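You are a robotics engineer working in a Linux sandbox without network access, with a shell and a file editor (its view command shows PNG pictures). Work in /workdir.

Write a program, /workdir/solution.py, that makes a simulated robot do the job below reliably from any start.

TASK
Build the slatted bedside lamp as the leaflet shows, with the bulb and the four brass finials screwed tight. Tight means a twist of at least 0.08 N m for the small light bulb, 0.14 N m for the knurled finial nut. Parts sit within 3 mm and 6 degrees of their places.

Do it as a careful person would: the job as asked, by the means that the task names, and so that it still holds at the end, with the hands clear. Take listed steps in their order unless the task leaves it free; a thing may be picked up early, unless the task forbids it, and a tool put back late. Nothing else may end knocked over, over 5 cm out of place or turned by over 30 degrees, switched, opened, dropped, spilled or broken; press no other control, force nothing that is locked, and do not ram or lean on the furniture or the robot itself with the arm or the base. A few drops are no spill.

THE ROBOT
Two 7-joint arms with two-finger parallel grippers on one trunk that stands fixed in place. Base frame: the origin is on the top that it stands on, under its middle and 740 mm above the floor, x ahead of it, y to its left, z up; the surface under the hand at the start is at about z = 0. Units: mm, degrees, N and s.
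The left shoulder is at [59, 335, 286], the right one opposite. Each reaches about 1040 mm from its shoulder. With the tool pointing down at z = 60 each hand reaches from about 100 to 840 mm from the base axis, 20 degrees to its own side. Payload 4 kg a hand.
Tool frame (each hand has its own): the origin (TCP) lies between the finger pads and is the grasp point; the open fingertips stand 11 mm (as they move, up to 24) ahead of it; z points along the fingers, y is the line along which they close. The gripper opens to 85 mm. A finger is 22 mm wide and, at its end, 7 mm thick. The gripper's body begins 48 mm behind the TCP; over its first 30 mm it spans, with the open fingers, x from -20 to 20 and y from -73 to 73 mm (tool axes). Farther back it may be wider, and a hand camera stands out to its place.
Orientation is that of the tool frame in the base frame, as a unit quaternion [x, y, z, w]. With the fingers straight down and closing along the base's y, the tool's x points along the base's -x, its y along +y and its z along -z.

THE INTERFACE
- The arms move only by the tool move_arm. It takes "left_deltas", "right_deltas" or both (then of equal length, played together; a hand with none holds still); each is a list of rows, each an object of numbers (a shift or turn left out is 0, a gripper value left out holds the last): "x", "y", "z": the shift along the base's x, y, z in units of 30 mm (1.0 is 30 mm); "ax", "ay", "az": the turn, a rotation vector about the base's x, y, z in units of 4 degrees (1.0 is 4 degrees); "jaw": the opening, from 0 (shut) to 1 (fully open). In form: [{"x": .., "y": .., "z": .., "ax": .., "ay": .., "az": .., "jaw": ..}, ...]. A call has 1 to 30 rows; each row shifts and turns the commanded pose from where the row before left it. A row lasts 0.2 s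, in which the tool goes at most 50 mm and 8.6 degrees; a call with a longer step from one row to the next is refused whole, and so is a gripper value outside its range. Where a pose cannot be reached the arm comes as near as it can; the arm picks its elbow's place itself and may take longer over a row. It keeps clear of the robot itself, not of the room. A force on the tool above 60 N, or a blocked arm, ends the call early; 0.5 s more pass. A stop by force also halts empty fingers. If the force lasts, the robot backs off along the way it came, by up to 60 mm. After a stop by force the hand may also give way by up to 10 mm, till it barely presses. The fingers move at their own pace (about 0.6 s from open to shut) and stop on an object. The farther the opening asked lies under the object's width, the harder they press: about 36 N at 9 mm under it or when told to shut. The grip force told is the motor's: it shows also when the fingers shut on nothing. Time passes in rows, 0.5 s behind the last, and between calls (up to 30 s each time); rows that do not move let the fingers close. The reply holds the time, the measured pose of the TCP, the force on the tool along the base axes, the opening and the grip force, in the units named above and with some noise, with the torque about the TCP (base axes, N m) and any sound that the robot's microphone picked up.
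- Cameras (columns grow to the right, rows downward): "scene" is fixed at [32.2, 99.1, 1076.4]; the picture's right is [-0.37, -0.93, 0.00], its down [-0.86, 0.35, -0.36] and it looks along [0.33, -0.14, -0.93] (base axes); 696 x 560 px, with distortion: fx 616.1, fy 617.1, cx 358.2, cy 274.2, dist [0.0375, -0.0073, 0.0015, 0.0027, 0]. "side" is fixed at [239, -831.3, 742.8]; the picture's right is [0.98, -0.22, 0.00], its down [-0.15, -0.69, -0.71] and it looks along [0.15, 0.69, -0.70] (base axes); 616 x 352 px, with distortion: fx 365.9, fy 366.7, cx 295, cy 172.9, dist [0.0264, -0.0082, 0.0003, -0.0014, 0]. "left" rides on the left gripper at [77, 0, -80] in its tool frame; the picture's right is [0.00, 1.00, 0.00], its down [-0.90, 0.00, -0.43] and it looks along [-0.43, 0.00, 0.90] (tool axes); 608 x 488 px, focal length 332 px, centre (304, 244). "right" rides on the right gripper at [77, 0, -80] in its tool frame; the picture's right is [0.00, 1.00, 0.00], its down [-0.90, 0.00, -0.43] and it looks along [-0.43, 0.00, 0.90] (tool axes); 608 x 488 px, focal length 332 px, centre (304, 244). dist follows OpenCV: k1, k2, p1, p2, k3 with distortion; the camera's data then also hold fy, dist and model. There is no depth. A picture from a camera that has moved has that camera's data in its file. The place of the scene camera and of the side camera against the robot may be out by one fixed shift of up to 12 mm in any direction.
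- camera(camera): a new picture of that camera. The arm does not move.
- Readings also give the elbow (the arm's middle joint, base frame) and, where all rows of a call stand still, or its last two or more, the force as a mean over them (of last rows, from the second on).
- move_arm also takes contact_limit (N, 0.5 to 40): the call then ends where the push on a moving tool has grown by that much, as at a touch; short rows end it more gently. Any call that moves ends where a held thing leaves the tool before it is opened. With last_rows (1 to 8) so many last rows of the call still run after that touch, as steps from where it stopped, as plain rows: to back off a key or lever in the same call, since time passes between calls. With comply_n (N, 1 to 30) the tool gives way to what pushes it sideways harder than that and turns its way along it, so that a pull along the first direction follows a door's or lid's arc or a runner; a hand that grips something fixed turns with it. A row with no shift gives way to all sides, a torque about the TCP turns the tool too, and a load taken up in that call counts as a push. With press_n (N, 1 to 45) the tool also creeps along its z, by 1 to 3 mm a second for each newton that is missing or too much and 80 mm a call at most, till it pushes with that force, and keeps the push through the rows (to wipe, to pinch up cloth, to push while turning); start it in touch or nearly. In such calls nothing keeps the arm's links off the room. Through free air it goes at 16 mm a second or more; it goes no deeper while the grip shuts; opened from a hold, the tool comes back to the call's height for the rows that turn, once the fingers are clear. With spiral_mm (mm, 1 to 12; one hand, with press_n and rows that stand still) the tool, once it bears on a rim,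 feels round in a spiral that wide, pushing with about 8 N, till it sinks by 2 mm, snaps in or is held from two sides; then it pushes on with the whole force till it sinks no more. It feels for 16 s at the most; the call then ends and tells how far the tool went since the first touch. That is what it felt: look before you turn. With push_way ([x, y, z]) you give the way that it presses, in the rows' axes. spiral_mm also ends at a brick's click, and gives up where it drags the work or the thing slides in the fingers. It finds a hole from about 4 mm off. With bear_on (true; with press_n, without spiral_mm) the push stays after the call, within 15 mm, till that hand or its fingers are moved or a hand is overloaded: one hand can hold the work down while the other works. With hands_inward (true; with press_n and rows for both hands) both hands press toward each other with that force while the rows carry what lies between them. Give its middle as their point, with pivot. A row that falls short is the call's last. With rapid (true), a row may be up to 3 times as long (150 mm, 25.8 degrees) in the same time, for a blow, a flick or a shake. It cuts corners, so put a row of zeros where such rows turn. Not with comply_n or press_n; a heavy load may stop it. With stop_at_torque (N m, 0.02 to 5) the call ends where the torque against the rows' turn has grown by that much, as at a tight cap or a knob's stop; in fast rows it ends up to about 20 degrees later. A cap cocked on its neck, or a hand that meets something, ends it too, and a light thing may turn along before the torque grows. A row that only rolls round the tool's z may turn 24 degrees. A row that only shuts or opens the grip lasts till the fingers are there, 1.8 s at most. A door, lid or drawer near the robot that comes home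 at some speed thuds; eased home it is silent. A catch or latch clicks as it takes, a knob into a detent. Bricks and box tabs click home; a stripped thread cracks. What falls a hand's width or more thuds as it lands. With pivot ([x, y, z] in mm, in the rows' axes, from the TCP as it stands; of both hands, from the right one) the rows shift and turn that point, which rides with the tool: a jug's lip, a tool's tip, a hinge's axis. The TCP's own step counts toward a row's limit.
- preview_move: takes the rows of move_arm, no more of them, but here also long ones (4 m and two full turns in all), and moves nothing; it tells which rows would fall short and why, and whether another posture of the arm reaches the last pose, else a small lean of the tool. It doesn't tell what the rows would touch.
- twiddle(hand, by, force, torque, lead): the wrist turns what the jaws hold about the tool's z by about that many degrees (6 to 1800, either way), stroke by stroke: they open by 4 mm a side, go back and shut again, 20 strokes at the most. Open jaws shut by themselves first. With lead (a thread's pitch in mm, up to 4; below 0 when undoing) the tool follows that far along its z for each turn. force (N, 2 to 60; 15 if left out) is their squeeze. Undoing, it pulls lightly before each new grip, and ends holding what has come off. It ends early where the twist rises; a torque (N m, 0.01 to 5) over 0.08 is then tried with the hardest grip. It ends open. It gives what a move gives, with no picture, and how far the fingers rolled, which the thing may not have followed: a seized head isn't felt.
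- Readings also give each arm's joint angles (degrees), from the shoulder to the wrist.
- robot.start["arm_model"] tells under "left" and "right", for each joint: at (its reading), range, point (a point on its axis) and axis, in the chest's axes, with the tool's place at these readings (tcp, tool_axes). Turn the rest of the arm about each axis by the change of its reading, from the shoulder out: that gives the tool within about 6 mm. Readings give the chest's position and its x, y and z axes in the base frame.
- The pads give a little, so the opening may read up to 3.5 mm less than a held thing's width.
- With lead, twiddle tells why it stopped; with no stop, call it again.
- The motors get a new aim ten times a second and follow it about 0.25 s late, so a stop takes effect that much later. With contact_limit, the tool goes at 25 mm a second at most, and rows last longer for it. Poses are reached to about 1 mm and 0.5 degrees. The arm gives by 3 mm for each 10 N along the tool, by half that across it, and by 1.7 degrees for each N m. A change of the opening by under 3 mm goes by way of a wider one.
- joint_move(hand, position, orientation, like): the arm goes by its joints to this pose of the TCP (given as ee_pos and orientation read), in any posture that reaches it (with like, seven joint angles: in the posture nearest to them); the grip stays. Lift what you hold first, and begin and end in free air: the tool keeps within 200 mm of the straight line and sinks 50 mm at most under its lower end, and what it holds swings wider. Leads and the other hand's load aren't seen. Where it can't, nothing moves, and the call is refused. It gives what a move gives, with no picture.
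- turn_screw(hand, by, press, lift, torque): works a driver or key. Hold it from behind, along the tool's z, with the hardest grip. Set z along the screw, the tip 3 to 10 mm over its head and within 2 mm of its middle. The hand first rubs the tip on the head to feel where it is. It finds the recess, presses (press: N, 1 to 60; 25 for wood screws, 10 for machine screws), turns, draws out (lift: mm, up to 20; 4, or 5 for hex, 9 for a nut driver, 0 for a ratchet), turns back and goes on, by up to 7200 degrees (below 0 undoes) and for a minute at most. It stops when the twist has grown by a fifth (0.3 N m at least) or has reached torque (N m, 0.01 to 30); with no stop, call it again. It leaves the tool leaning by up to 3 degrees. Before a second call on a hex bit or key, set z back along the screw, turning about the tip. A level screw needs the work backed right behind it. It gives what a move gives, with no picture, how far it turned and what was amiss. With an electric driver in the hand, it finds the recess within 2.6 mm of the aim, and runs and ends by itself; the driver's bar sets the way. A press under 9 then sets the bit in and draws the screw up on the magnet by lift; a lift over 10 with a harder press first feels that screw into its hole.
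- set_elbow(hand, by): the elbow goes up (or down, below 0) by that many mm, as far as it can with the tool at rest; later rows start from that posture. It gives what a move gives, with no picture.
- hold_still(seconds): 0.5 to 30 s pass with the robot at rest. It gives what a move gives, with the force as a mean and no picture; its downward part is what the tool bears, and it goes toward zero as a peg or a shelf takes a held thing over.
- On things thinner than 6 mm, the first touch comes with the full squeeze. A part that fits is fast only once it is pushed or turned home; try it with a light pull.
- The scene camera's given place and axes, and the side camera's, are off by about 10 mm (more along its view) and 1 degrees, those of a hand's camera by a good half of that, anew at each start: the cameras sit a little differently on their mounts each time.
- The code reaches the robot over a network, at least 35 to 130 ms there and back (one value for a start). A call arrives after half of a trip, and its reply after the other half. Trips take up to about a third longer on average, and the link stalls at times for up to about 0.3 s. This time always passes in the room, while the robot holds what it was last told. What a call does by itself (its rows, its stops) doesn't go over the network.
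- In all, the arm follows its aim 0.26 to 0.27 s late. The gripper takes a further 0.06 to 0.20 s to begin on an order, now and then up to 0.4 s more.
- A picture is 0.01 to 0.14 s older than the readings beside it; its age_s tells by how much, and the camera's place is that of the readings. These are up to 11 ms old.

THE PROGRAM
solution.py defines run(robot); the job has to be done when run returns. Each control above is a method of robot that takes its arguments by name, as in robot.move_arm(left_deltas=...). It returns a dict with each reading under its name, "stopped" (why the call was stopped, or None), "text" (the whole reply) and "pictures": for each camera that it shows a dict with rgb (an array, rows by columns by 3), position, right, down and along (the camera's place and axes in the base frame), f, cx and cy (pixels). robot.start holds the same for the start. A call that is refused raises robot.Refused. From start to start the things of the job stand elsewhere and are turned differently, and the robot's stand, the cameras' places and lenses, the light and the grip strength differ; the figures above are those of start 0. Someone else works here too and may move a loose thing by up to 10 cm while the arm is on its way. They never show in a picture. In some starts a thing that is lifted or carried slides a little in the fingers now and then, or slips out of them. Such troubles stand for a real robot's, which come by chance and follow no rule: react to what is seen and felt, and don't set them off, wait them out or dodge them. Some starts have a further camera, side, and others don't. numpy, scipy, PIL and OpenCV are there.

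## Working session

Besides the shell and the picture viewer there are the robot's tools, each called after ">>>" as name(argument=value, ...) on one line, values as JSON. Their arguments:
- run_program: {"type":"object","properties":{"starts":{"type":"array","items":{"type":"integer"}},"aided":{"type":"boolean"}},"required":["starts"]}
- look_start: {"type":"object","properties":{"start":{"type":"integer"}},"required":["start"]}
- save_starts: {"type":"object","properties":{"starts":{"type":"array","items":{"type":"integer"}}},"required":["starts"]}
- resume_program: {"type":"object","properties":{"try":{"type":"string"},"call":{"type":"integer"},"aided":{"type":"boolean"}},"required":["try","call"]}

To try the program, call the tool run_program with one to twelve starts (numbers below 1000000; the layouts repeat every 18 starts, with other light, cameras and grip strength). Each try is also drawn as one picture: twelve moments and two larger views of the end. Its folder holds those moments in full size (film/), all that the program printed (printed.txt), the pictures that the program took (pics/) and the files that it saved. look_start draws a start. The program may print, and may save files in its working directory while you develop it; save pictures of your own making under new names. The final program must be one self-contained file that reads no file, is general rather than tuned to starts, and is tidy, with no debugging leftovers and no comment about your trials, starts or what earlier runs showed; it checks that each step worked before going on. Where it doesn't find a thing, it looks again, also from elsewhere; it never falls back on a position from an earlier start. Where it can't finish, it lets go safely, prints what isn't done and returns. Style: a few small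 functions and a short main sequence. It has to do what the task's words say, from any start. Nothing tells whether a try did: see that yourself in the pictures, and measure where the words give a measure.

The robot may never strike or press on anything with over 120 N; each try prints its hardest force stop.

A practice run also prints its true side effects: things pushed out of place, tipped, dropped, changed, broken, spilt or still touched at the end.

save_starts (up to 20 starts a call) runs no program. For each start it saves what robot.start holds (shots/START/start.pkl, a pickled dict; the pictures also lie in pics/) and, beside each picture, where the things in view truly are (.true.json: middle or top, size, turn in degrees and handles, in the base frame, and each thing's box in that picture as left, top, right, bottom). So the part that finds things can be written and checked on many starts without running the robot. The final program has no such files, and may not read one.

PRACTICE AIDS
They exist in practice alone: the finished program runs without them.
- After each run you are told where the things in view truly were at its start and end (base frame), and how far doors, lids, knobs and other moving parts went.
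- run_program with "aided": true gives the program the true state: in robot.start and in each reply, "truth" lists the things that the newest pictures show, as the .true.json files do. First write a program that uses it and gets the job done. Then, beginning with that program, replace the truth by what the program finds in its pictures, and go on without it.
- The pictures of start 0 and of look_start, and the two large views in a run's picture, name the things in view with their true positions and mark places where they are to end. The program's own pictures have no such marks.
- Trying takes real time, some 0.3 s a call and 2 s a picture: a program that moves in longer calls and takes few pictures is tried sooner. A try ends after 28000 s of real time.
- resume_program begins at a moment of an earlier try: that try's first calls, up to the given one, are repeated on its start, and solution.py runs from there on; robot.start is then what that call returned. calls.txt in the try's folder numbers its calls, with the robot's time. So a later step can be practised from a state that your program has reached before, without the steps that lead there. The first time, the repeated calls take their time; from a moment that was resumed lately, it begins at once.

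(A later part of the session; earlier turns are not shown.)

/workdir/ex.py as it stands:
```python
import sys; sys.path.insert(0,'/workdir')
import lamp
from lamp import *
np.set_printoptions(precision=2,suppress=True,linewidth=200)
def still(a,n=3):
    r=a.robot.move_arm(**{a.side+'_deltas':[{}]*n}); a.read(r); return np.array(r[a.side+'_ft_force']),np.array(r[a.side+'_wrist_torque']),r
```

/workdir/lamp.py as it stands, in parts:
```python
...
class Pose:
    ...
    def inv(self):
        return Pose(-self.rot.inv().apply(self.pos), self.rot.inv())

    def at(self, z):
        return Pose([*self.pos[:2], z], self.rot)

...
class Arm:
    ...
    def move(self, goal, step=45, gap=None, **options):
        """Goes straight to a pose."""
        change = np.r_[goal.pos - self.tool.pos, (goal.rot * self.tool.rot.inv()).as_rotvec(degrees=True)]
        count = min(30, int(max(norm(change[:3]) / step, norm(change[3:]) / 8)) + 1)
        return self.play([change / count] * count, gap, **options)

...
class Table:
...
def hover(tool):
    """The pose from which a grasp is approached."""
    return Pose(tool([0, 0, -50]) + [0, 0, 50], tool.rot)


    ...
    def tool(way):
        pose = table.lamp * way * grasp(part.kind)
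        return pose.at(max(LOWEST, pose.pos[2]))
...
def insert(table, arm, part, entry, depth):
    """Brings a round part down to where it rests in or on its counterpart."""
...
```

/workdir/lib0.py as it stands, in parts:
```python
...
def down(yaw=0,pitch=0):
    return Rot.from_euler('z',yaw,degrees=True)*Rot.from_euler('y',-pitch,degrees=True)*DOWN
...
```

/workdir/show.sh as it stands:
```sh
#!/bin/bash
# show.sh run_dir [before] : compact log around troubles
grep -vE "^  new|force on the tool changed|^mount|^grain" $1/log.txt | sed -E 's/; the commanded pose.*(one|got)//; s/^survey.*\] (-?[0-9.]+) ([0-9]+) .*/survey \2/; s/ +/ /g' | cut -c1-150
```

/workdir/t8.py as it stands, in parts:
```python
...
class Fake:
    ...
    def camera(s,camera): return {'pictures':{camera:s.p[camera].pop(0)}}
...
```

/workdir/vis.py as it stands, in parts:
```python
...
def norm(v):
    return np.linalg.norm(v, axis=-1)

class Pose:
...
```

```bash
cd /workdir && python stats.py 019; ls runs/019_start13 runs/019_start13/* | head -30; ./show.sh runs/019_start13 | head -40
```

```text
start3 n 16 lampmin 0.51 tries 2121212131 tw [960, 95, 950, 720, 522, 940, 900, 328, 920, 900, 328, 890, 910, 414] 
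   slid 0b(-0.6,1.0|0.7>0.5 g43.1) 1s(-0.5,0.5|1.0>0.4 g58.2) 3w(-0.2,0.5|1.0>0.5 g15.8) 4m(-0.1,1.0|1.0>0.2 g15.8) 5m(1.0,-0.6|1.0>0.8 g16.2) 7w(0.3,-0.3|1.0>0.3 g15.9) 8m(0.3,0.1|1.0>0.3 g16.1) 9m(2.0,-0.9|1.0>0.3 g16.0) 10w(1.5,-1.2|1.0>0.3 g16.1) 11w(-0.0,0.2|0.9>0.6 g16.0) 15n(-0.7,0.8|0.8>0.8 g21.9) 
   low 2w0.51 12n0.67 
   ev []
start4 n 16 lampmin 0.64 tries 2111111133 tw [940, 119, 940, 900, 321, 920, 900, 360, 910, 900, 372, 920, 900, 378] 
   slid 0b(0.4,1.3|0.4>0.3 g43.3) 1s(0.8,0.1|0.9>0.7 g56.4) 2w(0.9,-0.2|1.0>0.8 g15.9) 6w(0.8,-0.1|1.0>0.8 g16.1) 8m(0.1,-0.3|1.0>0.6 g15.9) 10w(1.1,-1.5|1.0>0.7 g16.2) 11w(1.0,0.4|1.0>0.6 g16.0) 12n(-0.8,1.9|0.8>0.8 g21.7) 13n(1.2,-1.5|0.8>0.9 g21.1) 14n(-0.2,1.0|0.9>0.9 g22.2) 15n(-0.1,1.4|0.8>0.9 g21.5) 
   low 2w0.63 6w0.55 
   ev ['1:unseen sleeve', '1:unseen sleeve', '1:no suitable part is in', '1:unseen sleeve', '1:unseen sleeve', '1:no suitable part is in']
start6 n 16 lampmin 0.51 tries 1131132111 tw [950, 119, 950, 900, 295, 880, 900, 405, 880, 900, 398, 960, 900, 302] 
   slid 5m(0.2,-0.3|1.0>0.5 g16.2) 9m(0.3,-1.0|1.0>0.8 g16.0) 12n(0.5,-1.2|0.8>0.9 g21.6) 14n(6.1,-6.2|0.5>0.9 g21.1) 15n(0.6,-1.2|0.5>0.8 g21.1) 
   low 
   ev ['7:the fingers missed the walnut']
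start7 n 16 lampmin 0.66 tries 2211121111 tw [910, 143, 930, 900, 320, 880, 900, 413, 890, 910, 373, 940, 900, 342] 
   slid 0b(1.4,0.6|0.7>0.6 g44.2) 3w(1.2,-0.8|0.8>0.9 g16.0) 4m(-0.3,-0.6|1.0>0.6 g16.2) 6w(1.1,-0.6|0.8>0.8 g16.1) 7w(1.3,-0.4|0.8>0.7 g16.1) 10w(0.9,-0.1|0.9>0.8 g16.2) 11w(1.1,-0.7|0.8>0.5 g15.8) 12n(-0.2,1.1|0.8>0.8 g22.0) 13n(-0.5,0.8|0.9>0.8 g21.2) 14n(0.8,0.1|0.8>0.8 g21.7) 
   low 6w0.62 
   ev ['0:the arm fell short', '0:no suitable part is in', '0:the arm fell short', '0:unseen bulb', '0:unseen bulb', '0:unseen bulb', '0:unseen bulb']
start8 n 15 lampmin 0.63 tries 1322212224 tw [940, 119, 940, 910, 318, 920, 900, 321, 930, 900, 327] 
   slid 0b(-1.1,1.2|0.8>0.3 g44.5) 1s(-1.3,1.0|1.0>0.6 g56.6) 2w(-0.7,-0.6|0.8>0.9 g16.5) 3w(-0.1,-0.2|0.9>0.3 g15.9) 5m(0.9,-0.2|1.0>0.9 g15.7) 6w(-0.6,-0.2|0.9>0.3 g15.9) 7w(-0.7,-1.6|0.9>0.4 g15.9) 9m(-0.4,0.2|1.0>0.6 g16.3) 10w(-0.2,0.5|1.0>0.2 g15.9) 
   low 6w0.67 
   ev ['1:unseen sleeve', '1:unseen sleeve', '1:no suitable part is in', '15:a part slipped out of', '15:no suitable part is in', '15:no suitable part is in', '15:no suitable part is in']
start9 n 16 lampmin 0.62 tries 1321311113 tw [940, 119, 940, 900, 321, 880, 890, 398, 910, 900, 320, 940, 890, 328] 
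   slid 3w(-1.1,-0.1|1.0>0.8 g16.0) 4m(0.4,0.4|1.0>0.7 g16.0) 5m(0.9,-0.3|1.0>1.0 g15.9) 6w(-1.1,-0.4|0.9>0.9 g15.9) 7w(-0.8,0.0|0.8>0.8 g16.1) 8m(-0.4,0.7|1.0>0.6 g16.1) 10w(0.3,-0.7|0.9>0.6 g16.0) 12n(-1.2,1.6|0.9>0.9 g21.4) 13n(-0.5,1.0|0.8>0.8 g21.9) 14n(-1.2,1.5|0.7>0.9 g21.3) 15n(-0.7,0.1|0.8>0.9 g21.8) 
   low 5m0.58 14n0.65 
   ev ['11:unseen walnut', '11:no suitable part is in']
start11 n 16 lampmin 0.6 tries 2222231221 tw [940, 119, 940, 900, 327, 920, 900, 335, 910, 900, 360, 920, 900, 321] 
   slid 0b(-1.3,1.1|0.7>0.5 g44.4) 2w(0.2,-1.2|0.8>0.4 g16.2) 3w(-0.1,-0.6|0.8>0.5 g16.0) 5m(0.8,0.5|1.0>0.6 g15.9) 6w(0.3,-1.3|0.8>0.4 g16.2) 7w(0.6,-0.9|0.8>0.3 g15.9) 9m(0.3,-0.0|1.0>0.5 g16.0) 10w(-0.9,-0.1|0.8>0.6 g16.1) 11w(1.6,-1.7|1.0>0.2 g16.1) 14n(-0.9,1.1|0.9>0.8 g21.1) 
   low 6w0.63 12n0.65 
   ev ['1:unseen sleeve', '1:unseen sleeve', '4:the fingers missed the maple']
start12 n 16 lampmin 0.61 tries 1122314432 tw [960, 95, 930, 900, 321, 870, 900, 405, 910, 900, 320, 920, 900, 322] 
   slid 1s(-0.9,-0.5|0.9>0.7 g57.8) 3w(-1.2,-0.8|0.9>0.4 g16.0) 6w(-0.8,-0.1|0.9>0.5 g16.0) 7w(0.7,-0.9|0.9>0.4 g16.1) 10w(0.3,-0.5|0.9>0.4 g16.2) 11w(0.1,-1.2|0.8>0.3 g15.9) 13n(0.4,-0.9|0.9>0.8 g22.1) 14n(-0.7,0.4|0.9>0.8 g21.4) 15n(-0.8,1.0|0.9>0.8 g21.4) 
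   low 2w0.66 6w0.66 
   ev []
start13 n 0 lampmin 0.94 tries  tw [] 
   slid 0b(-0.1,0.7|0.6>0.3 g42.4) 
   low 
   ev ['0:the bulb does not go', '0:unseen bulb', '0:no suitable part is in', '0:unseen bulb', '0:no suitable part is in', '0:unseen bulb', '0:no suitable part is in']
start15 n 16 lampmin 0.67 tries 1342112331 tw [940, 119, 930, 900, 332, 940, 900, 328, 880, 900, 398, 900, 900, 372] 
   slid 0b(-0.8,0.3|0.7>0.6 g43.9) 2w(0.2,-2.7|0.8>0.9 g16.0) 5m(0.7,-1.9|1.0>0.4 g15.9) 6w(0.5,-3.1|0.8>0.9 g16.0) 8m(0.7,-0.2|1.0>0.5 g16.0) 9m(0.4,-0.5|1.0>0.5 g15.9) 11w(0.0,-2.9|0.8>0.9 g16.1) 12n(-0.7,1.9|0.9>1.0 g20.9) 13n(-0.2,0.8|0.8>0.9 g21.7) 14n(0.6,-0.8|1.0>0.8 g21.2) 15n(-0.8,1.7|0.8>0.8 g21.3) 
   low 12n0.58 
   ev ['0:the fingers did not get', '8:a part slipped out of', '11:the slat does not go']
start16 n 16 lampmin 0.6 tries 3442412431 tw [950, 119, 920, 900, 322, 900, 910, 372, 960, 900, 336, 950, 900, 328] 
   slid 0b(-0.1,1.2|0.7>0.6 g44.3) 3w(2.4,-0.7|1.0>0.6 g16.1) 4m(-0.8,-0.1|1.0>0.8 g16.2) 6w(2.0,0.3|1.0>0.8 g16.2) 7w(-0.4,-0.1|1.0>0.5 g16.1) 8m(0.2,-0.2|1.0>0.7 g16.1) 10w(-0.2,-0.7|1.0>0.2 g15.9) 12n(-0.6,0.8|0.8>0.9 g21.8) 15n(0.8,-1.5|0.9>0.8 g21.8) 
   low 4m0.68 15n0.43 
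   ev ['12:the fingers missed the nut']
start17 n 16 lampmin 0.67 tries 1153133321 tw [960, 95, 870, 900, 398, 950, 900, 321, 950, 900, 348, 880, 900, 398] 
   slid 0b(-0.1,0.7|0.6>0.6 g44.3) 1s(0.8,-0.2|1.0>0.5 g57.9) 4m(0.7,-0.4|1.0>0.5 g16.1) 8m(0.7,0.3|1.0>0.5 g16.1) 9m(0.5,-0.1|1.0>0.5 g16.0) 12n(-0.8,1.3|0.7>0.8 g21.5) 14n(-0.9,0.8|0.8>0.9 g22.0) 
   low 
   ev ['7:the fingers did not get']
runs/019_start13/calls.txt
runs/019_start13/film.png
runs/019_start13/log.txt
runs/019_start13/printed.txt
runs/019_start13/solution.py

runs/019_start13:
calls.txt
film.png
log.txt
printed.txt
solution.py
survey 17
plan bulb right [539. -59.] -171 True 10 [ 0. 0. 52.] 40.11
 seen [ 0.01 -0.43 0. ] 0
 held 42.9 [0.59 0.73 0. ] 0.0 0.57
 ref [-0.08 0. 0.12] 0.55
 lamp [360. -43.91] -250.86 0.94
 carried 42.4 [-0.21 0. 0.85] 0.32 0.21
 lined [ 0.05 -0.47] [ 0.06 0.14 -0.37] 59.5
 lower 43 56.2
 > 113.1 stopped in row 3 (right hand): it sank and bears again, or is held from two sides [353.2 -41. 86.6] 41.2
 spiral 33.94
TROUBLE the bulb does not go in
 aside [540. -60. 0.] -180.0 38.49
 lower -3 -3.9
survey 17
plan bulb right [523. -60.] -153 True 9 [ 0. 0. 53.] 32.86
 not seen
TROUBLE no suitable part is in sight and in reach
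survey 17
plan bulb left [523. -60.] -216 True 10 [ 0. 0. 52.] 28.27
 not seen
TROUBLE no suitable part is in sight and in reach
survey 17
plan bulb right [523. -60.] -195 True 10 [ 0. 0. 52.] 35.62
 not seen
TROUBLE no suitable part is in sight and in reach
survey 17
plan bulb right [523. -60.] -114 True 10 [ 0. 0. 53.] 29.13
 not seen
TROUBLE no suitable part is in sight and in reach
```

```bash
cd /workdir && for s in 3 4 6 7 8 9 11 12 15 16 17; do echo == $s; ./show.sh runs/019_start$s | awk '/^plan bulb/{p=1} /^plan sleeve/{p=0} p' | grep -E "held|ref|carried|lined|lower|spiral|lamp|pressed" | tr '\n' ';' | cut -c1-420; echo; done; cat runs/019_start13/calls.txt | head -70 | tail -40 | cut -c1-150
```

```text
== 3
 held 43.1 [0.48 0.21 0. ] 0.0 0.58; ref [-0.49 0. 0.56] 0.73; lamp [ 281.03 -148.05] 10.5 0.95; carried 43.1 [-1.05 0. 1.56] 0.47 0.44; lined [-0.77 0.06] [-0.1 0.12 0.11] 59.6; lower 43 47.0; pressed 46.9; lamp [ 280.08 -147.34] 9.96 0.93;

== 4
 held 43.6 [0.88 0. 0. ] 0.0 0.43; ref [-0.09 0. 0.19] 0.43; lamp [350.41 -92.58] 84.14 0.93; carried 43.3 [ 0.31 -0. 1.46] 0.31 0.25; lined [0.56 0.38] [0.18 0.06 0.01] 59.5; lower 43 46.0; pressed 45.91; lamp [349.99 -92.31] 84.29 0.94;

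== 6
 held 44.5 [0.17 0.2 0. ] 0.0 0.39; ref [ 0.77 0. -0.82] 0.54; lamp [ 367.31 -228.61] 0.84 0.88; carried 44.5 [ 0.44 -0. -0.17] 0.51 0.51; lined [ 0.14 -0.85] [-0.16 -0.07 0.03] 59.3; lower 43 47.0; pressed 47.0; lamp [ 368.47 -226.02] 0.4 0.85;

== 7
 held 43.8 [ 1.68 -0.83 0. ] 0.0 0.46; ref [-1.16 0. 0.31] 0.52; lower -3 -0.0; held 44.2 [ 0.6 -0.14 0. ] 0.0 0.69; ref [-0.39 0. 0.33] 0.65; lamp [339.43 -96.46] 86.42 0.95; carried 44.2 [0.97 0. 0.98] 0.55 0.2; lined [ 0.7 -0.04] [ 0.12 -0.09 0.23] 59.5; lower 43 46.9; pressed 46.9; lamp [339.6 -96.56] 86.46 0.96;

== 8
 held 44.5 [0.31 1.34 0. ] 0.0 0.78; ref [-0.47 -0. 0.5 ] 0.78; lamp [379.55 -50.08] -269.99 0.91; carried 44.5 [-1.57 -0. 1.69] 0.31 0.43; lined [0.74 0.51] [ 0.28 -0.23 0.03] 59.31; lower 43 46.9; pressed 46.91; lamp [379.25 -49.78] -269.98 0.94;

== 9
 held 43.1 [ 0.4 -0.17 0. ] 0.0 0.8; ref [ 0.07 0. -0.06] 0.79; lamp [ 294.77 -102.6 ] -246.77 0.89; carried 43.1 [ 0.18 0. -0.33] 0.63 0.63; lined [0.76 0.06] [-0.1 0.19 0.06] 58.1; lower 43 47.3; pressed 47.3; lamp [ 294.28 -102.33] -246.9 0.93;

== 11
 held 44.4 [0.07 0.22 0. ] 0.0 0.67; ref [ 0.12 0. -0.15] 0.68; lamp [380.35 -50.12] -269.99 0.89; carried 44.4 [-1.16 -0. 0.9 ] 0.45 0.59; lined [ 0.25 -0.13] [-0.22 -0.13 0.38] 58.6; lower 43 46.9; pressed 46.8; lamp [379.46 -49.78] 88.39 0.95;

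== 12
 held 44.6 [ 1.16 -0.18 0. ] 0.0 0.35; ref [-1. 0. 0.6] 0.51; lamp [ 268.3 -139.64] 89.83 0.92; carried 44.6 [-1.45 -0. 0.79] 0.48 0.48; lined [ 1. -0.87] [0.31 0.14 0.46] 59.4; lower 43 54.0; > 105.2 stopped in row 3 (right hand): it sank and bears again, or is held from two sides [ 267.8 -140.2 98.7] 44.6; spiral 47.2; pressed 47.1; lamp [ 267.58 -138.73] 88.49 0.94;

== 15
 held 43.9 [0.47 1.68 0. ] 0.0 0.73; ref [-0.3 0. 0.36] 0.71; lamp [352.37 -87.56] 4.06 0.91; carried 43.9 [-1.06 0. 0.64] 0.58 0.63; lined [ 0.53 -0.41] [-0.05 -0.23 0.51] 59.0; lower 43 46.9; pressed 46.91; lamp [351.06 -87.44] 2.78 0.92;

== 16
 held 44.3 [0.33 1.22 0. ] 0.0 0.49; ref [ 0.4 0. -0.68] 0.74; lamp [ 378.83 -195.38] 42.89 0.91; carried 44.3 [ 0.34 -0. 0.49] 0.62 0.45; lined [-0.33 -1.38] [-0.15 -0.44 -0.12] 57.41; lower 43 47.1; pressed 47.11; lamp [ 378.02 -194.69] 42.54 0.94;

== 17
 held 44.3 [0.22 0.25 0. ] 0.0 0.59; ref [ 0.08 -0. -0.1 ] 0.6; lamp [ 357.93 -283.67] -181.28 0.89; carried 44.3 [-0.01 0. 0.62] 0.62 0.56; lined [-0.95 -0.22] [0.19 0.35 0.06] 59.11; lower 43 47.0; pressed 46.91; lamp [ 357.34 -283.22] -182.66 0.93; held 16.0 [-0.03 0.53 0.01] -0.43 0.87; ref [0. 0. 0.01] 0.85; lower -3 0.1;

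31 66.8 s joint_move
32 66.9 s camera
33 76.7 s move_arm
34 79.9 s joint_move
35 81.1 s move_arm
36 81.1 s camera
37 82.4 s move_arm
38 83.2 s move_arm
39 85.0 s move_arm
40 86.2 s move_arm
41 86.2 s camera
42 87.9 s move_arm
43 89.1 s move_arm
44 91.4 s joint_move
45 91.4 s camera
46 92.5 s move_arm
47 97.3 s move_arm
48 98.3 s move_arm
49 99.3 s move_arm
50 100.1 s move_arm
51 101.5 s move_arm
52 113.1 s move_arm
53 119.1 s move_arm
54 120.2 s move_arm
55 122.8 s joint_move
56 124.4 s move_arm
57 128.4 s move_arm
58 129.6 s move_arm
59 131.2 s move_arm
60 132.4 s move_arm
61 137.2 s joint_move
62 138.0 s move_arm
63 142.2 s joint_move
64 142.3 s camera
65 144.2 s joint_move
66 144.3 s camera
67 149.3 s joint_move
68 149.4 s camera
69 151.4 s joint_move
70 151.4 s camera
```

```bash
cd /workdir && cp solution.py sol_019.py && cp lamp.py lamp_v2.py && cat > solution.py <<'E'
import sys; sys.path.insert(0,'/workdir')
from ex import *
def run(robot):
    a=Arm(robot,'right')
    for k in range(2):
        f,t,r=still(a)
        print(a.tool.pos,a.tool.rot.as_rotvec(degrees=True),a.gap,f,t,r['right_finger_force'])
        for cam in('right','side','scene'):
            try: r=robot.camera(camera=cam)
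            except Exception as e: print(e); continue
            for x in r.get('truth',[]) if isinstance(r.get('truth'),list) else r.get('truth',{}).get('things',[]):
                if 'bulb' in x['name'] or 'base' in x['name']: print(cam,x)
        if k==0: a.move(a.tool.at(a.tool.pos[2]-16),2,contact_limit=3)
E
sed -n 45,53p runs/019_start13/calls.txt
```

```text
45 91.4 s camera
46 92.5 s move_arm
47 97.3 s move_arm
48 98.3 s move_arm
49 99.3 s move_arm
50 100.1 s move_arm
51 101.5 s move_arm
52 113.1 s move_arm
53 119.1 s move_arm
```

>>> resume_program(try="019_start13", call=50, aided=true)

```text
start 13: the program ran to its end; ended at 104 s after 9 calls; force stops 0; side effects: lamp bulb is still touched; picture: runs/020_start13/film.png
truly, at the start (base frame, mm): lamp base middle [359.0, -43.0, 75.0], turned -71.0 degrees; frosted sleeve middle [562.0, -346.0, 52.0], turned -24.0 degrees; walnut slat middle [428.0, 398.0, 11.0], turned 11.0 degrees; walnut slat middle [402.0, 302.0, 11.0], turned -19.0 degrees; maple slat middle [236.0, -424.0, 11.0], turned -137.0 degrees; maple slat middle [171.0, -223.0, 11.0], turned 81.0 degrees; walnut slat middle [516.0, 134.0, 11.0], turned -109.0 degrees; walnut slat middle [326.0, 236.0, 11.0], turned -173.0 degrees; maple slat middle [575.0, -178.0, 11.0], turned -42.0 degrees; maple slat middle [336.0, -244.0, 11.0], turned -132.0 degrees; walnut slat middle [240.0, 143.0, 11.0], turned -2.0 degrees; walnut slat middle [178.0, -17.0, 11.0], turned 112.0 degrees; small light bulb middle [538.0, -58.0, 39.0], turned -64.0 degrees; knurled finial nut middle [470.0, 236.0, 11.0], turned 168.0 degrees; knurled finial nut middle [219.0, 241.0, 11.0], turned -159.0 degrees; knurled finial nut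 middle [286.0, 325.0, 11.0], turned -41.0 degrees
truly, at the end (base frame, mm): lamp base middle [359.0, -43.0, 75.0], turned -71.0 degrees; frosted sleeve middle [562.0, -346.0, 52.0], turned -24.0 degrees; walnut slat middle [428.0, 398.0, 11.0], turned 11.0 degrees; walnut slat middle [402.0, 302.0, 11.0], turned -19.0 degrees; maple slat middle [236.0, -424.0, 11.0], turned -137.0 degrees; maple slat middle [171.0, -223.0, 11.0], turned 81.0 degrees; walnut slat middle [516.0, 134.0, 11.0], turned -109.0 degrees; walnut slat middle [326.0, 236.0, 11.0], turned -173.0 degrees; maple slat middle [575.0, -178.0, 11.0], turned -42.0 degrees; maple slat middle [336.0, -244.0, 11.0], turned -132.0 degrees; walnut slat middle [240.0, 143.0, 11.0], turned -2.0 degrees; walnut slat middle [178.0, -17.0, 11.0], turned 112.0 degrees; small light bulb middle [357.0, -41.0, 96.0], turned -25.0 degrees; knurled finial nut middle [470.0, 236.0, 11.0], turned 168.0 degrees; knurled finial nut middle [219.0, 241.0, 11.0], turned -159.0 degrees; knurled finial nut middle [286.0, 325.0, 11.0], turned -41.0 degrees
[359.1 -43.5 112. ] [-163.63  -74.44   -0.18] 42.3 [-0.8  0.3 -0.5] [ 0.02 -0.05  0.04] 8.6
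right {'name': 'lamp base', 'centre': [359.0, -43.0, 75.0], 'size': [164.0, 164.0, 150.0], 'yaw': -71.0, 'tilt': 0, 'foot_top_z': [0.0, 151.0]}
right {'name': 'small light bulb', 'centre': [357.0, -42.0, 99.0], 'size': [45.0, 45.0, 78.0], 'yaw': -25.0, 'tilt': 9, 'foot_top_z': [56.0, 143.0]}
side {'name': 'lamp base', 'centre': [359.0, -43.0, 75.0], 'size': [164.0, 164.0, 150.0], 'yaw': -71.0, 'tilt': 0, 'foot_top_z': [0.0, 151.0]}
side {'name': 'small light bulb', 'centre': [357.0, -42.0, 99.0], 'size': [45.0, 45.0, 78.0], 'yaw': -25.0, 'tilt': 9, 'foot_top_z': [56.0, 143.0]}
scene {'name': 'lamp base', 'centre': [359.0, -43.0, 75.0], 'size': [164.0, 164.0, 150.0], 'yaw': -71.0, 'tilt': 0, 'foot_top_z': [0.0, 151.0]}
scene {'name': 'small light bulb', 'centre': [357.0, -42.0, 99.0], 'size': [45.0, 45.0, 78.0], 'yaw': -25.0, 'tilt': 9, 'foot_top_z': [56.0, 143.0]}
[358.7 -42.8 109. ] [-163.63  -74.44   -0.18] 42.3 [-0.5 -0.2 -0.5] [ 0.01 -0.01  0.02] 8.8
right {'name': 'lamp base', 'centre': [359.0, -43.0, 75.0], 'size': [164.0, 164.0, 150.0], 'yaw': -71.0, 'tilt': 0, 'foot_top_z': [0.0, 151.0]}
right {'name': 'small light bulb', 'centre': [357.0, -41.0, 96.0], 'size': [45.0, 45.0, 78.0], 'yaw': -25.0, 'tilt': 9, 'foot_top_z': [53.0, 139.0]}
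side {'name': 'lamp base', 'centre': [359.0, -43.0, 75.0], 'size': [164.0, 164.0, 150.0], 'yaw': -71.0, 'tilt': 0, 'foot_top_z': [0.0, 151.0]}
side {'name': 'small light bulb', 'centre': [357.0, -41.0, 96.0], 'size': [45.0, 45.0, 78.0], 'yaw': -25.0, 'tilt': 9, 'foot_top_z': [53.0, 139.0]}
scene {'name': 'lamp base', 'centre': [359.0, -43.0, 75.0], 'size': [164.0, 164.0, 150.0], 'yaw': -71.0, 'tilt': 0, 'foot_top_z': [0.0, 151.0]}
scene {'name': 'small light bulb', 'centre': [357.0, -41.0, 96.0], 'size': [45.0, 45.0, 78.0], 'yaw': -25.0, 'tilt': 9, 'foot_top_z': [53.0, 139.0]}
```

```bash
cd /workdir && ls runs/020_start13/pics && cat mont.py
```

```text
066_right.json
066_right.png
067_side.json
067_side.png
068_scene.json
068_scene.png
071_right.json
071_right.png
072_side.json
072_side.png
073_scene.json
073_scene.png
import sys, cv2, numpy as np, glob, os
# usage: mont.py out cols scale files...
out,cols,s=sys.argv[1],int(sys.argv[2]),float(sys.argv[3]); ims=[]
for f in sys.argv[4:]:
    im=cv2.imread(f); im=cv2.resize(im,(int(608*s),int(488*s)),interpolation=cv2.INTER_AREA if s<1 else cv2.INTER_CUBIC)
    cv2.putText(im,os.path.basename(f)[:-4],(5,18),0,0.6,(0,0,255),2); ims.append(im)
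while len(ims)%cols: ims.append(np.zeros_like(ims[0]))
cv2.imwrite(out,np.vstack([np.hstack(ims[i:i+cols]) for i in range(0,len(ims),cols)]))
```

View /workdir/runs/020_start13/pics/066_right.png

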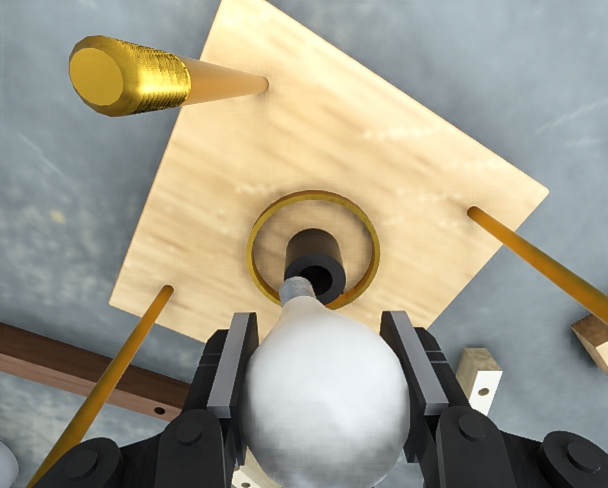

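```bash
cd /workdir && for s in 6 11 15 16 17 9; do echo == $s; ./show.sh runs/019_start$s | grep -B4 -A3 -m1 TROUBLE | cut -c1-130; done; ./show.sh runs/019_start7 | head -22
```

```text
== 6
 lamp [ 367.26 -228.07] -0.07 0.71
 check [ 0.53 -0.15 0. ] 0.71
plan walnut right [399. 43.] -182 True 10 [ 0. 0. 30.] 29.51
 seen [-0.72 0.01 0. ] -0.07
TROUBLE the fingers missed the walnut
survey 10
plan walnut right [348. 86.] -178 True 15 [-10. 0. 30.] 20.06
 seen [-1.49 -0.62 0. ] -0.12
== 11
 lamp [377.48 -49.92] 88.6 0.79
 check [-0.59 0.52 0. ] 0.84
plan maple right [ 305. -196.] -191 True 8 [ 0. 0. 30.] 22.92
 seen [ 0.06 -0.01 0. ] -0.05
TROUBLE the fingers missed the maple
survey 13
plan maple right [ 364. -166.] -197 True 70 [-10. 0. 30.] 5.73
 seen [-0.21 -0.25 0. ] 0.03
== 15
survey 17
plan bulb right [ 570. -236.] -170 True 9 [ 0. 0. 52.] 120.92
 seen [-0.32 -0.62 0. ] 0
TROUBLE the fingers did not get round the bulb
survey 17
plan bulb right [ 571. -237.] -124 True 10 [ 0. 0. 53.] 110.81
 seen [ 0.2 -0.36 0. ] 0
== 16
 lamp [ 381.05 -195.4 ] 40.91 0.72
 check [-0.1 0.03 0. ] 0.95
plan nut right [457. -36.] -145 True 9 [ 0. 0. 28.] 48.05
 seen [-1.56 -0.69 0. ] 0
TROUBLE the fingers missed the nut
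survey 5
plan nut left [409. 45.] -224 True 9 [ 0. 0. 28.] 57.51
 seen [ 1.18 -0.27 0. ] 0
== 17
 lamp [ 357.19 -283.6 ] -182.43 0.77
 check [0.56 0.16 0. ] 0.82
plan walnut right [243. 89.] -191 True 10 [ 0. 0. 30.] 63.62
 seen [-0.23 -0.32 0. ] 0.01
TROUBLE the fingers did not get round the walnut
survey 10
plan walnut right [160. 90.] -192 True 10 [ 0. 0. 30.] 35.62
 seen [-0.23 -0.01 0. ] -0.06
== 9
 lamp [ 294.45 -103.11] -246.86 0.82
 check [-0.46 0.74 0. ] 0.93
plan walnut left [215. 429.] -85 False 96 [-8. 0. 32.] 87.89
 not seen
TROUBLE no suitable part is in sight and in reach
survey 6
plan walnut left [215. 429.] -86 False 98 [-54. 0. 32.] 119.02
 seen [ 0.43 -0.22 0. ] 0.04
survey 17
plan bulb left [ 148. -269.] -145 True 38 [ 0. 0. 53.] 8.22
TROUBLE the arm fell short
survey 18
make room
TROUBLE no suitable part is in sight and in reach
survey 17
plan bulb left [ 148. -270.] -155 True 78 [ 0. 0. 53.] 8.22
TROUBLE the arm fell short
survey 17
plan bulb left [ 148. -269.] -173 False 86 [-1. 1. 55.] 27.89
 not seen
plan bulb left [ 148. -269.] -141 False 87 [-1. -0. 55.] 34.49
 not seen
plan bulb left [ 149. -268.] -111 False 88 [-1. -0. 55.] 24.65
 not seen
plan bulb right [ 149. -268.] -172 False 96 [-1. 0. 57.] 25.41
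 not seen
plan bulb right [ 147. -270.] -133 False 98 [-1. -1. 57.] 19.3
 not seen
plan bulb right [ 148. -270.] -119 False 100 [-1. -0. 57.] 16.81
 not seen
```

```bash
cd /workdir && sed -n 30,48p runs/019_start15/calls.txt | tr '\n' ';'; echo; grep -n "" runs/019_start11/calls.txt | awk '{print $1,$2,$4}' | sed -n 125,185p | tr '\n' ';' | sed 's/[0-9]*://g'
```

```text
30 55.2 s camera;31 61.3 s joint_move;32 61.4 s camera;33 68.0 s joint_move;34 68.1 s camera;35 80.2 s move_arm;36 82.9 s joint_move;37 84.2 s move_arm;38 84.2 s camera;39 85.6 s move_arm;40 86.4 s move_arm;41 88.2 s move_arm;42 89.2 s move_arm;43 91.0 s move_arm;44 94.5 s joint_move;45 95.3 s move_arm;46 99.5 s joint_move;47 99.6 s camera;48 101.4 s joint_move;
125 320.2 move_arm;126 320.4 camera;127 321.8 move_arm;128 325.2 joint_move;129 326.6 move_arm;130 326.7 camera;131 327.9 move_arm;132 328.8 move_arm;133 330.9 move_arm;134 332.1 move_arm;135 332.3 camera;136 333.9 move_arm;137 335.4 move_arm;138 338.9 joint_move;139 339.0 camera;140 340.1 move_arm;141 342.2 move_arm;142 343.2 move_arm;143 344.3 move_arm;144 345.1 move_arm;145 346.5 move_arm;146 347.4 move_arm;147 350.1 move_arm;148 352.1 move_arm;149 354.8 move_arm;150 355.8 move_arm;151 357.2 move_arm;152 358.3 move_arm;153 358.4 camera;154 364.0 joint_move;155 365.3 move_arm;156 370.6 joint_move;157 372.1 move_arm;158 372.2 camera;159 373.4 move_arm;160 374.3 move_arm;161 376.3 move_arm;162 377.6 move_arm;163 378.6 move_arm;164 380.5 move_arm;165 385.8 joint_move;166 387.2 move_arm;167 391.6 joint_move;168 391.7 camera;169 393.7 joint_move;170 393.8 camera;171 398.9 joint_move;172 399.1 camera;173 401.2 joint_move;174 401.3 camera;175 403.3 joint_move;176 403.4 camera;177 409.5 joint_move;178 409.6 camera;179 416.3 joint_move;180 416.4 camera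;181 420.3 joint_move;182 422.1 move_arm;183 426.4 joint_move;184 426.5 camera;185 428.5 joint_move;
```

```bash
cd /workdir && cat > solution.py <<'E'
import sys; sys.path.insert(0,'/workdir')
from ex import *
def things(r):
    t=r.get('truth'); return t if isinstance(t,list) else t.get('things',[])
def run(robot):
    a=Arm(robot,'right')
    z0=a.tool.pos[2]
    for k in range(9):
        r=robot.camera(camera='right')
        near=[(x['name'],x['centre'],x['yaw']) for x in things(r) if norm(np.array(x['centre'][:2])-a.tool.pos[:2])<110 and 'base' not in x['name']]
        print(r['time'],a.tool.pos,near)
        if k<8: a.move(a.tool.at(z0-10*(k+1)))
E
```

```text
(no output)
```

>>> resume_program(try="019_start11", call=158, aided=true)

```text
start 11: the program crashed; ended at 372 s after 1 calls; force stops 0; side effects: none; picture: runs/021_start11/film.png
truly, at the start (base frame, mm): lamp base middle [380.0, -50.0, 75.0], turned -90.0 degrees; frosted sleeve middle [547.0, -381.0, 52.0], turned 99.0 degrees; walnut slat middle [400.0, 311.0, 11.0], turned -179.0 degrees; walnut slat middle [226.0, 327.0, 11.0], turned -144.0 degrees; maple slat middle [283.0, -417.0, 11.0], turned -72.0 degrees; maple slat middle [444.0, -427.0, 11.0], turned -111.0 degrees; walnut slat middle [302.0, 247.0, 11.0], turned 0.0 degrees; walnut slat middle [310.0, 178.0, 11.0], turned -7.0 degrees; maple slat middle [191.0, -266.0, 11.0], turned 173.0 degrees; maple slat middle [305.0, -196.0, 11.0], turned -11.0 degrees; walnut slat middle [297.0, 128.0, 11.0], turned -5.0 degrees; walnut slat middle [186.0, -22.0, 11.0], turned -62.0 degrees; small light bulb middle [514.0, -113.0, 39.0], turned -156.0 degrees; knurled finial nut middle [406.0, 97.0,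 11.0], turned 116.0 degrees; knurled finial nut middle [492.0, 195.0, 11.0], turned 29.0 degrees; knurled finial nut middle [243.0, 80.0, 11.0], turned 42.0 degrees
truly, at the end (base frame, mm): lamp base middle [379.0, -50.0, 75.0], turned -91.0 degrees; frosted sleeve middle [378.0, -50.0, 82.0], turned 101.0 degrees; walnut slat middle [400.0, 311.0, 11.0], turned -179.0 degrees; walnut slat middle [226.0, 327.0, 11.0], turned -144.0 degrees; maple slat middle [283.0, -417.0, 11.0], turned -72.0 degrees; maple slat middle [444.0, -427.0, 11.0], turned -111.0 degrees; walnut slat middle [302.0, 247.0, 11.0], turned 0.0 degrees; walnut slat middle [310.0, 178.0, 11.0], turned -7.0 degrees; maple slat middle [191.0, -266.0, 11.0], turned 173.0 degrees; maple slat middle [305.0, -196.0, 11.0], turned -11.0 degrees; walnut slat middle [435.0, -51.0, 41.0], turned -91.0 degrees; walnut slat middle [323.0, -49.0, 41.0], turned -91.0 degrees; small light bulb middle [379.0, -50.0, 78.0], turned -72.0 degrees; knurled finial nut middle [406.0, 97.0, 11.0], turned 116.0 degrees; knurled finial nut middle [492.0, 195.0, 11.0], turned 29.0 degrees; knurled finial nut middle [243.0, 80.0, 11.0], turned 42.0 degrees
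Traceback (most recent call last):
  File "solution.py", line 11, in run
    print(r['time'],a.tool.pos,near)
          ~^^^^^^^^
KeyError: 'time'
```

```bash
cd /workdir && sed -i "s/print(r\['time'\],/print(list(r)[:30] if k==0 else '',/" solution.py
```

```text
(no output)
```

>>> resume_program(try="019_start11", call=158, aided=true)

```text
start 11: the program ran to its end; ended at 380 s after 17 calls; force stops 0; side effects: none; picture: runs/022_start11/film.png
truly, at the start (base frame, mm): lamp base middle [380.0, -50.0, 75.0], turned -90.0 degrees; frosted sleeve middle [547.0, -381.0, 52.0], turned 99.0 degrees; walnut slat middle [400.0, 311.0, 11.0], turned -179.0 degrees; walnut slat middle [226.0, 327.0, 11.0], turned -144.0 degrees; maple slat middle [283.0, -417.0, 11.0], turned -72.0 degrees; maple slat middle [444.0, -427.0, 11.0], turned -111.0 degrees; walnut slat middle [302.0, 247.0, 11.0], turned 0.0 degrees; walnut slat middle [310.0, 178.0, 11.0], turned -7.0 degrees; maple slat middle [191.0, -266.0, 11.0], turned 173.0 degrees; maple slat middle [305.0, -196.0, 11.0], turned -11.0 degrees; walnut slat middle [297.0, 128.0, 11.0], turned -5.0 degrees; walnut slat middle [186.0, -22.0, 11.0], turned -62.0 degrees; small light bulb middle [514.0, -113.0, 39.0], turned -156.0 degrees; knurled finial nut middle [406.0, 97.0, 11.0], turned 116.0 degrees; knurled finial nut middle [492.0, 195.0, 11.0], turned 29.0 degrees; knurled finial nut middle [243.0, 80.0, 11.0], turned 42.0 degrees
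truly, at the end (base frame, mm): lamp base middle [379.0, -50.0, 75.0], turned -91.0 degrees; frosted sleeve middle [378.0, -50.0, 82.0], turned 101.0 degrees; walnut slat middle [400.0, 311.0, 11.0], turned -179.0 degrees; walnut slat middle [226.0, 327.0, 11.0], turned -144.0 degrees; maple slat middle [283.0, -417.0, 11.0], turned -72.0 degrees; maple slat middle [444.0, -427.0, 11.0], turned -111.0 degrees; walnut slat middle [302.0, 247.0, 11.0], turned 0.0 degrees; walnut slat middle [310.0, 178.0, 11.0], turned -7.0 degrees; maple slat middle [191.0, -266.0, 11.0], turned 173.0 degrees; maple slat middle [363.0, -166.0, 11.0], turned -17.0 degrees; walnut slat middle [435.0, -51.0, 41.0], turned -91.0 degrees; walnut slat middle [323.0, -49.0, 41.0], turned -91.0 degrees; small light bulb middle [379.0, -50.0, 78.0], turned -72.0 degrees; knurled finial nut middle [406.0, 97.0, 11.0], turned 116.0 degrees; knurled finial nut middle [492.0, 195.0, 11.0], turned 29.0 degrees; knurled finial nut middle [243.0, 80.0, 11.0], turned 42.0 degrees
['stopped', 'text', 'taken', 'truth', 'pictures'] [ 305.6 -197.   129.7] [('maple slat', [305.0, -196.0, 11.0], -11.0)]
 [ 305.7 -196.8  119.1] [('maple slat', [305.0, -196.0, 11.0], -11.0)]
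 [ 305.2 -197.   110.1] [('maple slat', [305.0, -196.0, 11.0], -11.0)]
 [ 305.9 -196.7   99.3] [('maple slat', [305.0, -196.0, 11.0], -11.0)]
 [ 304.7 -197.6   90.1] [('maple slat', [305.0, -196.0, 11.0], -11.0)]
 [ 305.6 -197.1   79.8] [('maple slat', [351.0, -172.0, 11.0], -17.0)]
 [ 305.3 -197.6   69.5] [('maple slat', [363.0, -166.0, 11.0], -17.0)]
 [ 305.4 -197.    60.1] [('maple slat', [363.0, -166.0, 11.0], -17.0)]
 [ 305.5 -197.6   49.4] [('maple slat', [363.0, -166.0, 11.0], -17.0)]
```

```bash
cd /workdir && grep -B3 -m1 TROUBLE runs/019_start15/log.txt | cut -c1-330; grep -h "^    >" runs/019_start*/log.txt | sed -E 's/^ +> [0-9.]+ //; s/[0-9]+(\.[0-9]+)?/N/g; s/\[.*//' | sort | uniq -c | sort -rn | cut -c1-220; grep -B4 -A1 -m1 "slipped" runs/019_start8/log.txt runs/019_start15/log.txt | cut -c1-260
```

```text
survey [352.15 -87.8    0.  ] 4.21 [588. 222.   0.] 0.0 17 wa[320.  67.] wa[348. 147.] wa[535. -78.] wa[269. 291.] wa[395. 196.] nu[520. 239.] nu[520.  66.] nu[432.  87.] nu[190. 231.] bl[ 470. -240.] wa[424. 362.] ma[177. -27.] ma[ 272. -290.] ma[ 576. -345.] bu[ 570. -236.] ma[ 194. -411.] sl[ 413. -378.]
plan bulb right [ 570. -236.] -170 True 9 [ 0.  0. 52.] 120.92
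  seen [-0.32 -0.62  0.  ] 0
TROUBLE the fingers did not get round the bulb
    179 stopped in row N (right hand): the force on the tool changed by as much as was asked; the commanded pose now lies on the row's line, as far along as the tool got None 
    106 stopped in row N (left hand): the force on the tool changed by as much as was asked; the commanded pose now lies on the row's line, as far along as the tool got None 
     53 the twist at the wrist rose to the torque asked for None 
     12 stopped in row N (right hand): it sank and bears again, or is held from two sides; the commanded pose is now the measured one None 
      9 stopped in row N (left hand): it sank and bears again, or is held from two sides; the commanded pose is now the measured one None 
      1 stopped in row N (right hand): the held thing left the tool; the commanded pose is now the measured one None 
      1 stopped (right hand): the held thing left the tool; the commanded pose is now the measured one None 
      1 it turns too hard, or the strokes slip, at about N N m None 
runs/019_start8/log.txt-  seen [ 0.84 -0.9   0.  ] 0
runs/019_start8/log.txt-  held 22.0 [-0.79 -0.28  0.  ] 0.0 0.5
runs/019_start8/log.txt-  ref [-1.93 -0.   -5.25] 0.64
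runs/019_start8/log.txt-    > 1523.8 stopped in row 5 (right hand): the held thing left the tool; the commanded pose is now the measured one None [170.2 358.3 108.7] 0.0
runs/019_start8/log.txt:TROUBLE a part slipped out of the fingers
runs/019_start8/log.txt-  new nut [115.36 411.44   0.  ] 0.8
--
runs/019_start15/log.txt-  seen [-0.38 -0.32  0.  ] 0.03
runs/019_start15/log.txt-  held 15.5 [0.05 1.17 0.21] -0.09 1.0
runs/019_start15/log.txt-  ref [0.01 0.   0.2 ] 1.0
runs/019_start15/log.txt-    > 622.6 stopped (right hand): the held thing left the tool; the commanded pose is now the measured one None [ 477.6 -186.8  286.2] 0.1
runs/019_start15/log.txt:TROUBLE a part slipped out of the fingers
runs/019_start15/log.txt-  new walnut [269.02 291.02   0.  ] 1.0
```

```bash
cd /workdir && grep -B5 -A3 "too hard" runs/019_start*/log.txt | cut -c1-200; cat > solution.py <<'E'
import sys; sys.path.insert(0,'/workdir')
from ex import *
def run(robot):
    print(robot.start['text'])
    a=Arm(robot,'right')
    f,t,r=still(a); print(r['text'])
E
```

```text
runs/019_start7/log.txt-    > 1169.9 stopped in row 3 (left hand): it sank and bears again, or is held from two sides; the commanded pose is now the measured one None [286.  -37.  173.9] 22.0
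runs/019_start7/log.txt-  spiral 145.7
runs/019_start7/log.txt-  pressed 145.7
runs/019_start7/log.txt-  twiddle 1233.4 930.0 6 143.9 33.9
runs/019_start7/log.txt-  twiddle 1303.4 900.0 6 142.8 33.2
runs/019_start7/log.txt:    > 1342.0 it turns too hard, or the strokes slip, at about 0.18 N m None [285.8 -36.5 170.3] 32.7
runs/019_start7/log.txt-  twiddle 1342.0 320.0 4 142.1 32.7
runs/019_start7/log.txt-  lamp [338.74 -95.99] 86.76 0.84
runs/019_start7/log.txt-  check [ 0.36 -0.19  0.  ] 0.87
```

>>> resume_program(try="019_start15", call=41)

```text
start 15: the program ran to its end; ended at 89 s after 1 calls; force stops 0; side effects: none; picture: runs/023_start15/film.png
truly, at the start (base frame, mm): lamp base middle [352.0, -87.0, 75.0], turned 4.0 degrees; frosted sleeve middle [413.0, -378.0, 52.0], turned -59.0 degrees; walnut slat middle [395.0, 195.0, 11.0], turned 176.0 degrees; walnut slat middle [423.0, 360.0, 11.0], turned -169.0 degrees; maple slat middle [575.0, -345.0, 11.0], turned -159.0 degrees; maple slat middle [272.0, -290.0, 11.0], turned -162.0 degrees; walnut slat middle [269.0, 290.0, 11.0], turned -166.0 degrees; walnut slat middle [535.0, -78.0, 11.0], turned 175.0 degrees; maple slat middle [177.0, -27.0, 11.0], turned 81.0 degrees; maple slat middle [193.0, -411.0, 11.0], turned 2.0 degrees; walnut slat middle [348.0, 146.0, 11.0], turned 7.0 degrees; walnut slat middle [319.0, 66.0, 11.0], turned -17.0 degrees; small light bulb middle [570.0, -236.0, 39.0], turned 91.0 degrees; knurled finial nut middle [520.0, 238.0, 11.0], turned 72.0 degrees; knurled finial nut middle [190.0, 230.0, 11.0], turned 89.0 degrees; knurled finial nut middle [520.0, 65.0, 11.0], turned -148.0 degrees
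truly, at the end (base frame, mm): lamp base middle [352.0, -87.0, 75.0], turned 4.0 degrees; frosted sleeve middle [413.0, -378.0, 52.0], turned -59.0 degrees; walnut slat middle [395.0, 195.0, 11.0], turned 176.0 degrees; walnut slat middle [423.0, 360.0, 11.0], turned -169.0 degrees; maple slat middle [575.0, -345.0, 11.0], turned -159.0 degrees; maple slat middle [272.0, -290.0, 11.0], turned -162.0 degrees; walnut slat middle [269.0, 290.0, 11.0], turned -166.0 degrees; walnut slat middle [535.0, -78.0, 11.0], turned 175.0 degrees; maple slat middle [177.0, -27.0, 11.0], turned 81.0 degrees; maple slat middle [193.0, -411.0, 11.0], turned 2.0 degrees; walnut slat middle [348.0, 146.0, 11.0], turned 7.0 degrees; walnut slat middle [319.0, 66.0, 11.0], turned -17.0 degrees; small light bulb middle [570.0, -236.0, 39.0], turned 91.0 degrees; knurled finial nut middle [520.0, 238.0, 11.0], turned 72.0 degrees; knurled finial nut middle [190.0, 230.0, 11.0], turned 89.0 degrees; knurled finial nut middle [520.0, 65.0, 11.0], turned -148.0 degrees
time: 88.2
left_ee_pos: [300.3, 620.0, 330.4]
left_orientation: [1.0, 0.001, -0.001, -0.001]
left_ft_force: [-0.2, 0.1, 0.4]
left_wrist_torque: [0.01, 0.02, -0.02]
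left_grip_width: 85.3
left_finger_force: 0.0
left_joint angles: [-48.5, 9.3, 2.3, 92.0, -0.2, 78.7, 50.7]
left_elbow: [99.6, 383.3, 700.6]
right_ee_pos: [572.5, -233.2, 52.3]
right_orientation: [0.996, 0.087, -0.001, -0.001]
right_ft_force: [0.3, 0.3, -0.1]
right_wrist_torque: [0.0, 0.0, 0.02]
right_grip_width: 62.3
right_finger_force: 0.1
right_joint angles: [9.9, 45.2, -1.0, 89.4, 0.9, 45.5, -1.2]
right_elbow: [355.5, -281.7, 581.4]
right joints allow a turn about the tool's z of: [220.0, -220.0]
chest position: [-0.2, 0.1, 285.8]
chest axes: [[1.0, 0.0, 0.0], [0.0, 1.0, 0.0], [0.0, 0.0, 1.0]]
time: 89.4
left_ee_pos: [300.3, 620.0, 330.4]
left_orientation: [1.0, 0.001, -0.001, -0.001]
left_ft_force: [-1.0, 0.1, 0.6]
left_mean force: [-0.18, -0.12, 0.07]
left_wrist_torque: [0.05, 0.01, 0.01]
left_grip_width: 85.3
left_finger_force: 0.1
left_joint angles: [-48.5, 9.3, 2.3, 92.0, -0.2, 78.7, 50.7]
left_elbow: [99.6, 383.3, 700.6]
right_ee_pos: [572.7, -233.2, 52.7]
right_orientation: [0.996, 0.087, -0.001, -0.001]
right_ft_force: [-0.3, -0.1, 0.0]
right_mean force: [-0.11, -0.03, 0.08]
right_wrist_torque: [-0.03, 0.06, -0.03]
right_grip_width: 62.3
right_finger_force: 0.1
right_joint angles: [9.9, 45.1, -1.0, 89.5, 0.9, 45.5, -1.2]
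right_elbow: [356.2, -284.5, 583.6]
right joints allow a turn about the tool's z of: [220.0, -220.0]
chest position: [-0.2, 0.1, 285.8]
chest axes: [[1.0, 0.0, 0.0], [0.0, 1.0, 0.0], [0.0, 0.0, 1.0]]
```

```bash
cd /workdir && cat > solution.py <<'E'
import sys; sys.path.insert(0,'/workdir')
from ex import *
def run(robot):
    a=Arm(robot,'right')
    P=lambda s:print(s,a.tool.pos,(a.tool.rot*down(-170).inv()).as_rotvec(degrees=True))
    P('start')
    tool=Pose([570,-236.5,52.5],down(-170))
    a.move(hover(tool)); P('hover')
    for h in (45,30):
        a.move(tool*Pose([0,0,-h])); P(h)
    a.move(tool,5,contact_limit=8); P('grasp')
    for k in range(4): still(a,1); P('still')
    a.move(hover(tool)); P('hover')
    for k in range(3): still(a,1); P('still')
    for h in (45,30):
        a.move(tool*Pose([0,0,-h])); P(h)
        for k in range(3): still(a,1); P('still')
    a.move(tool,5,contact_limit=8); P('grasp')
    for k in range(3): still(a,1); P('still')
E
```

```text
(no output)
```

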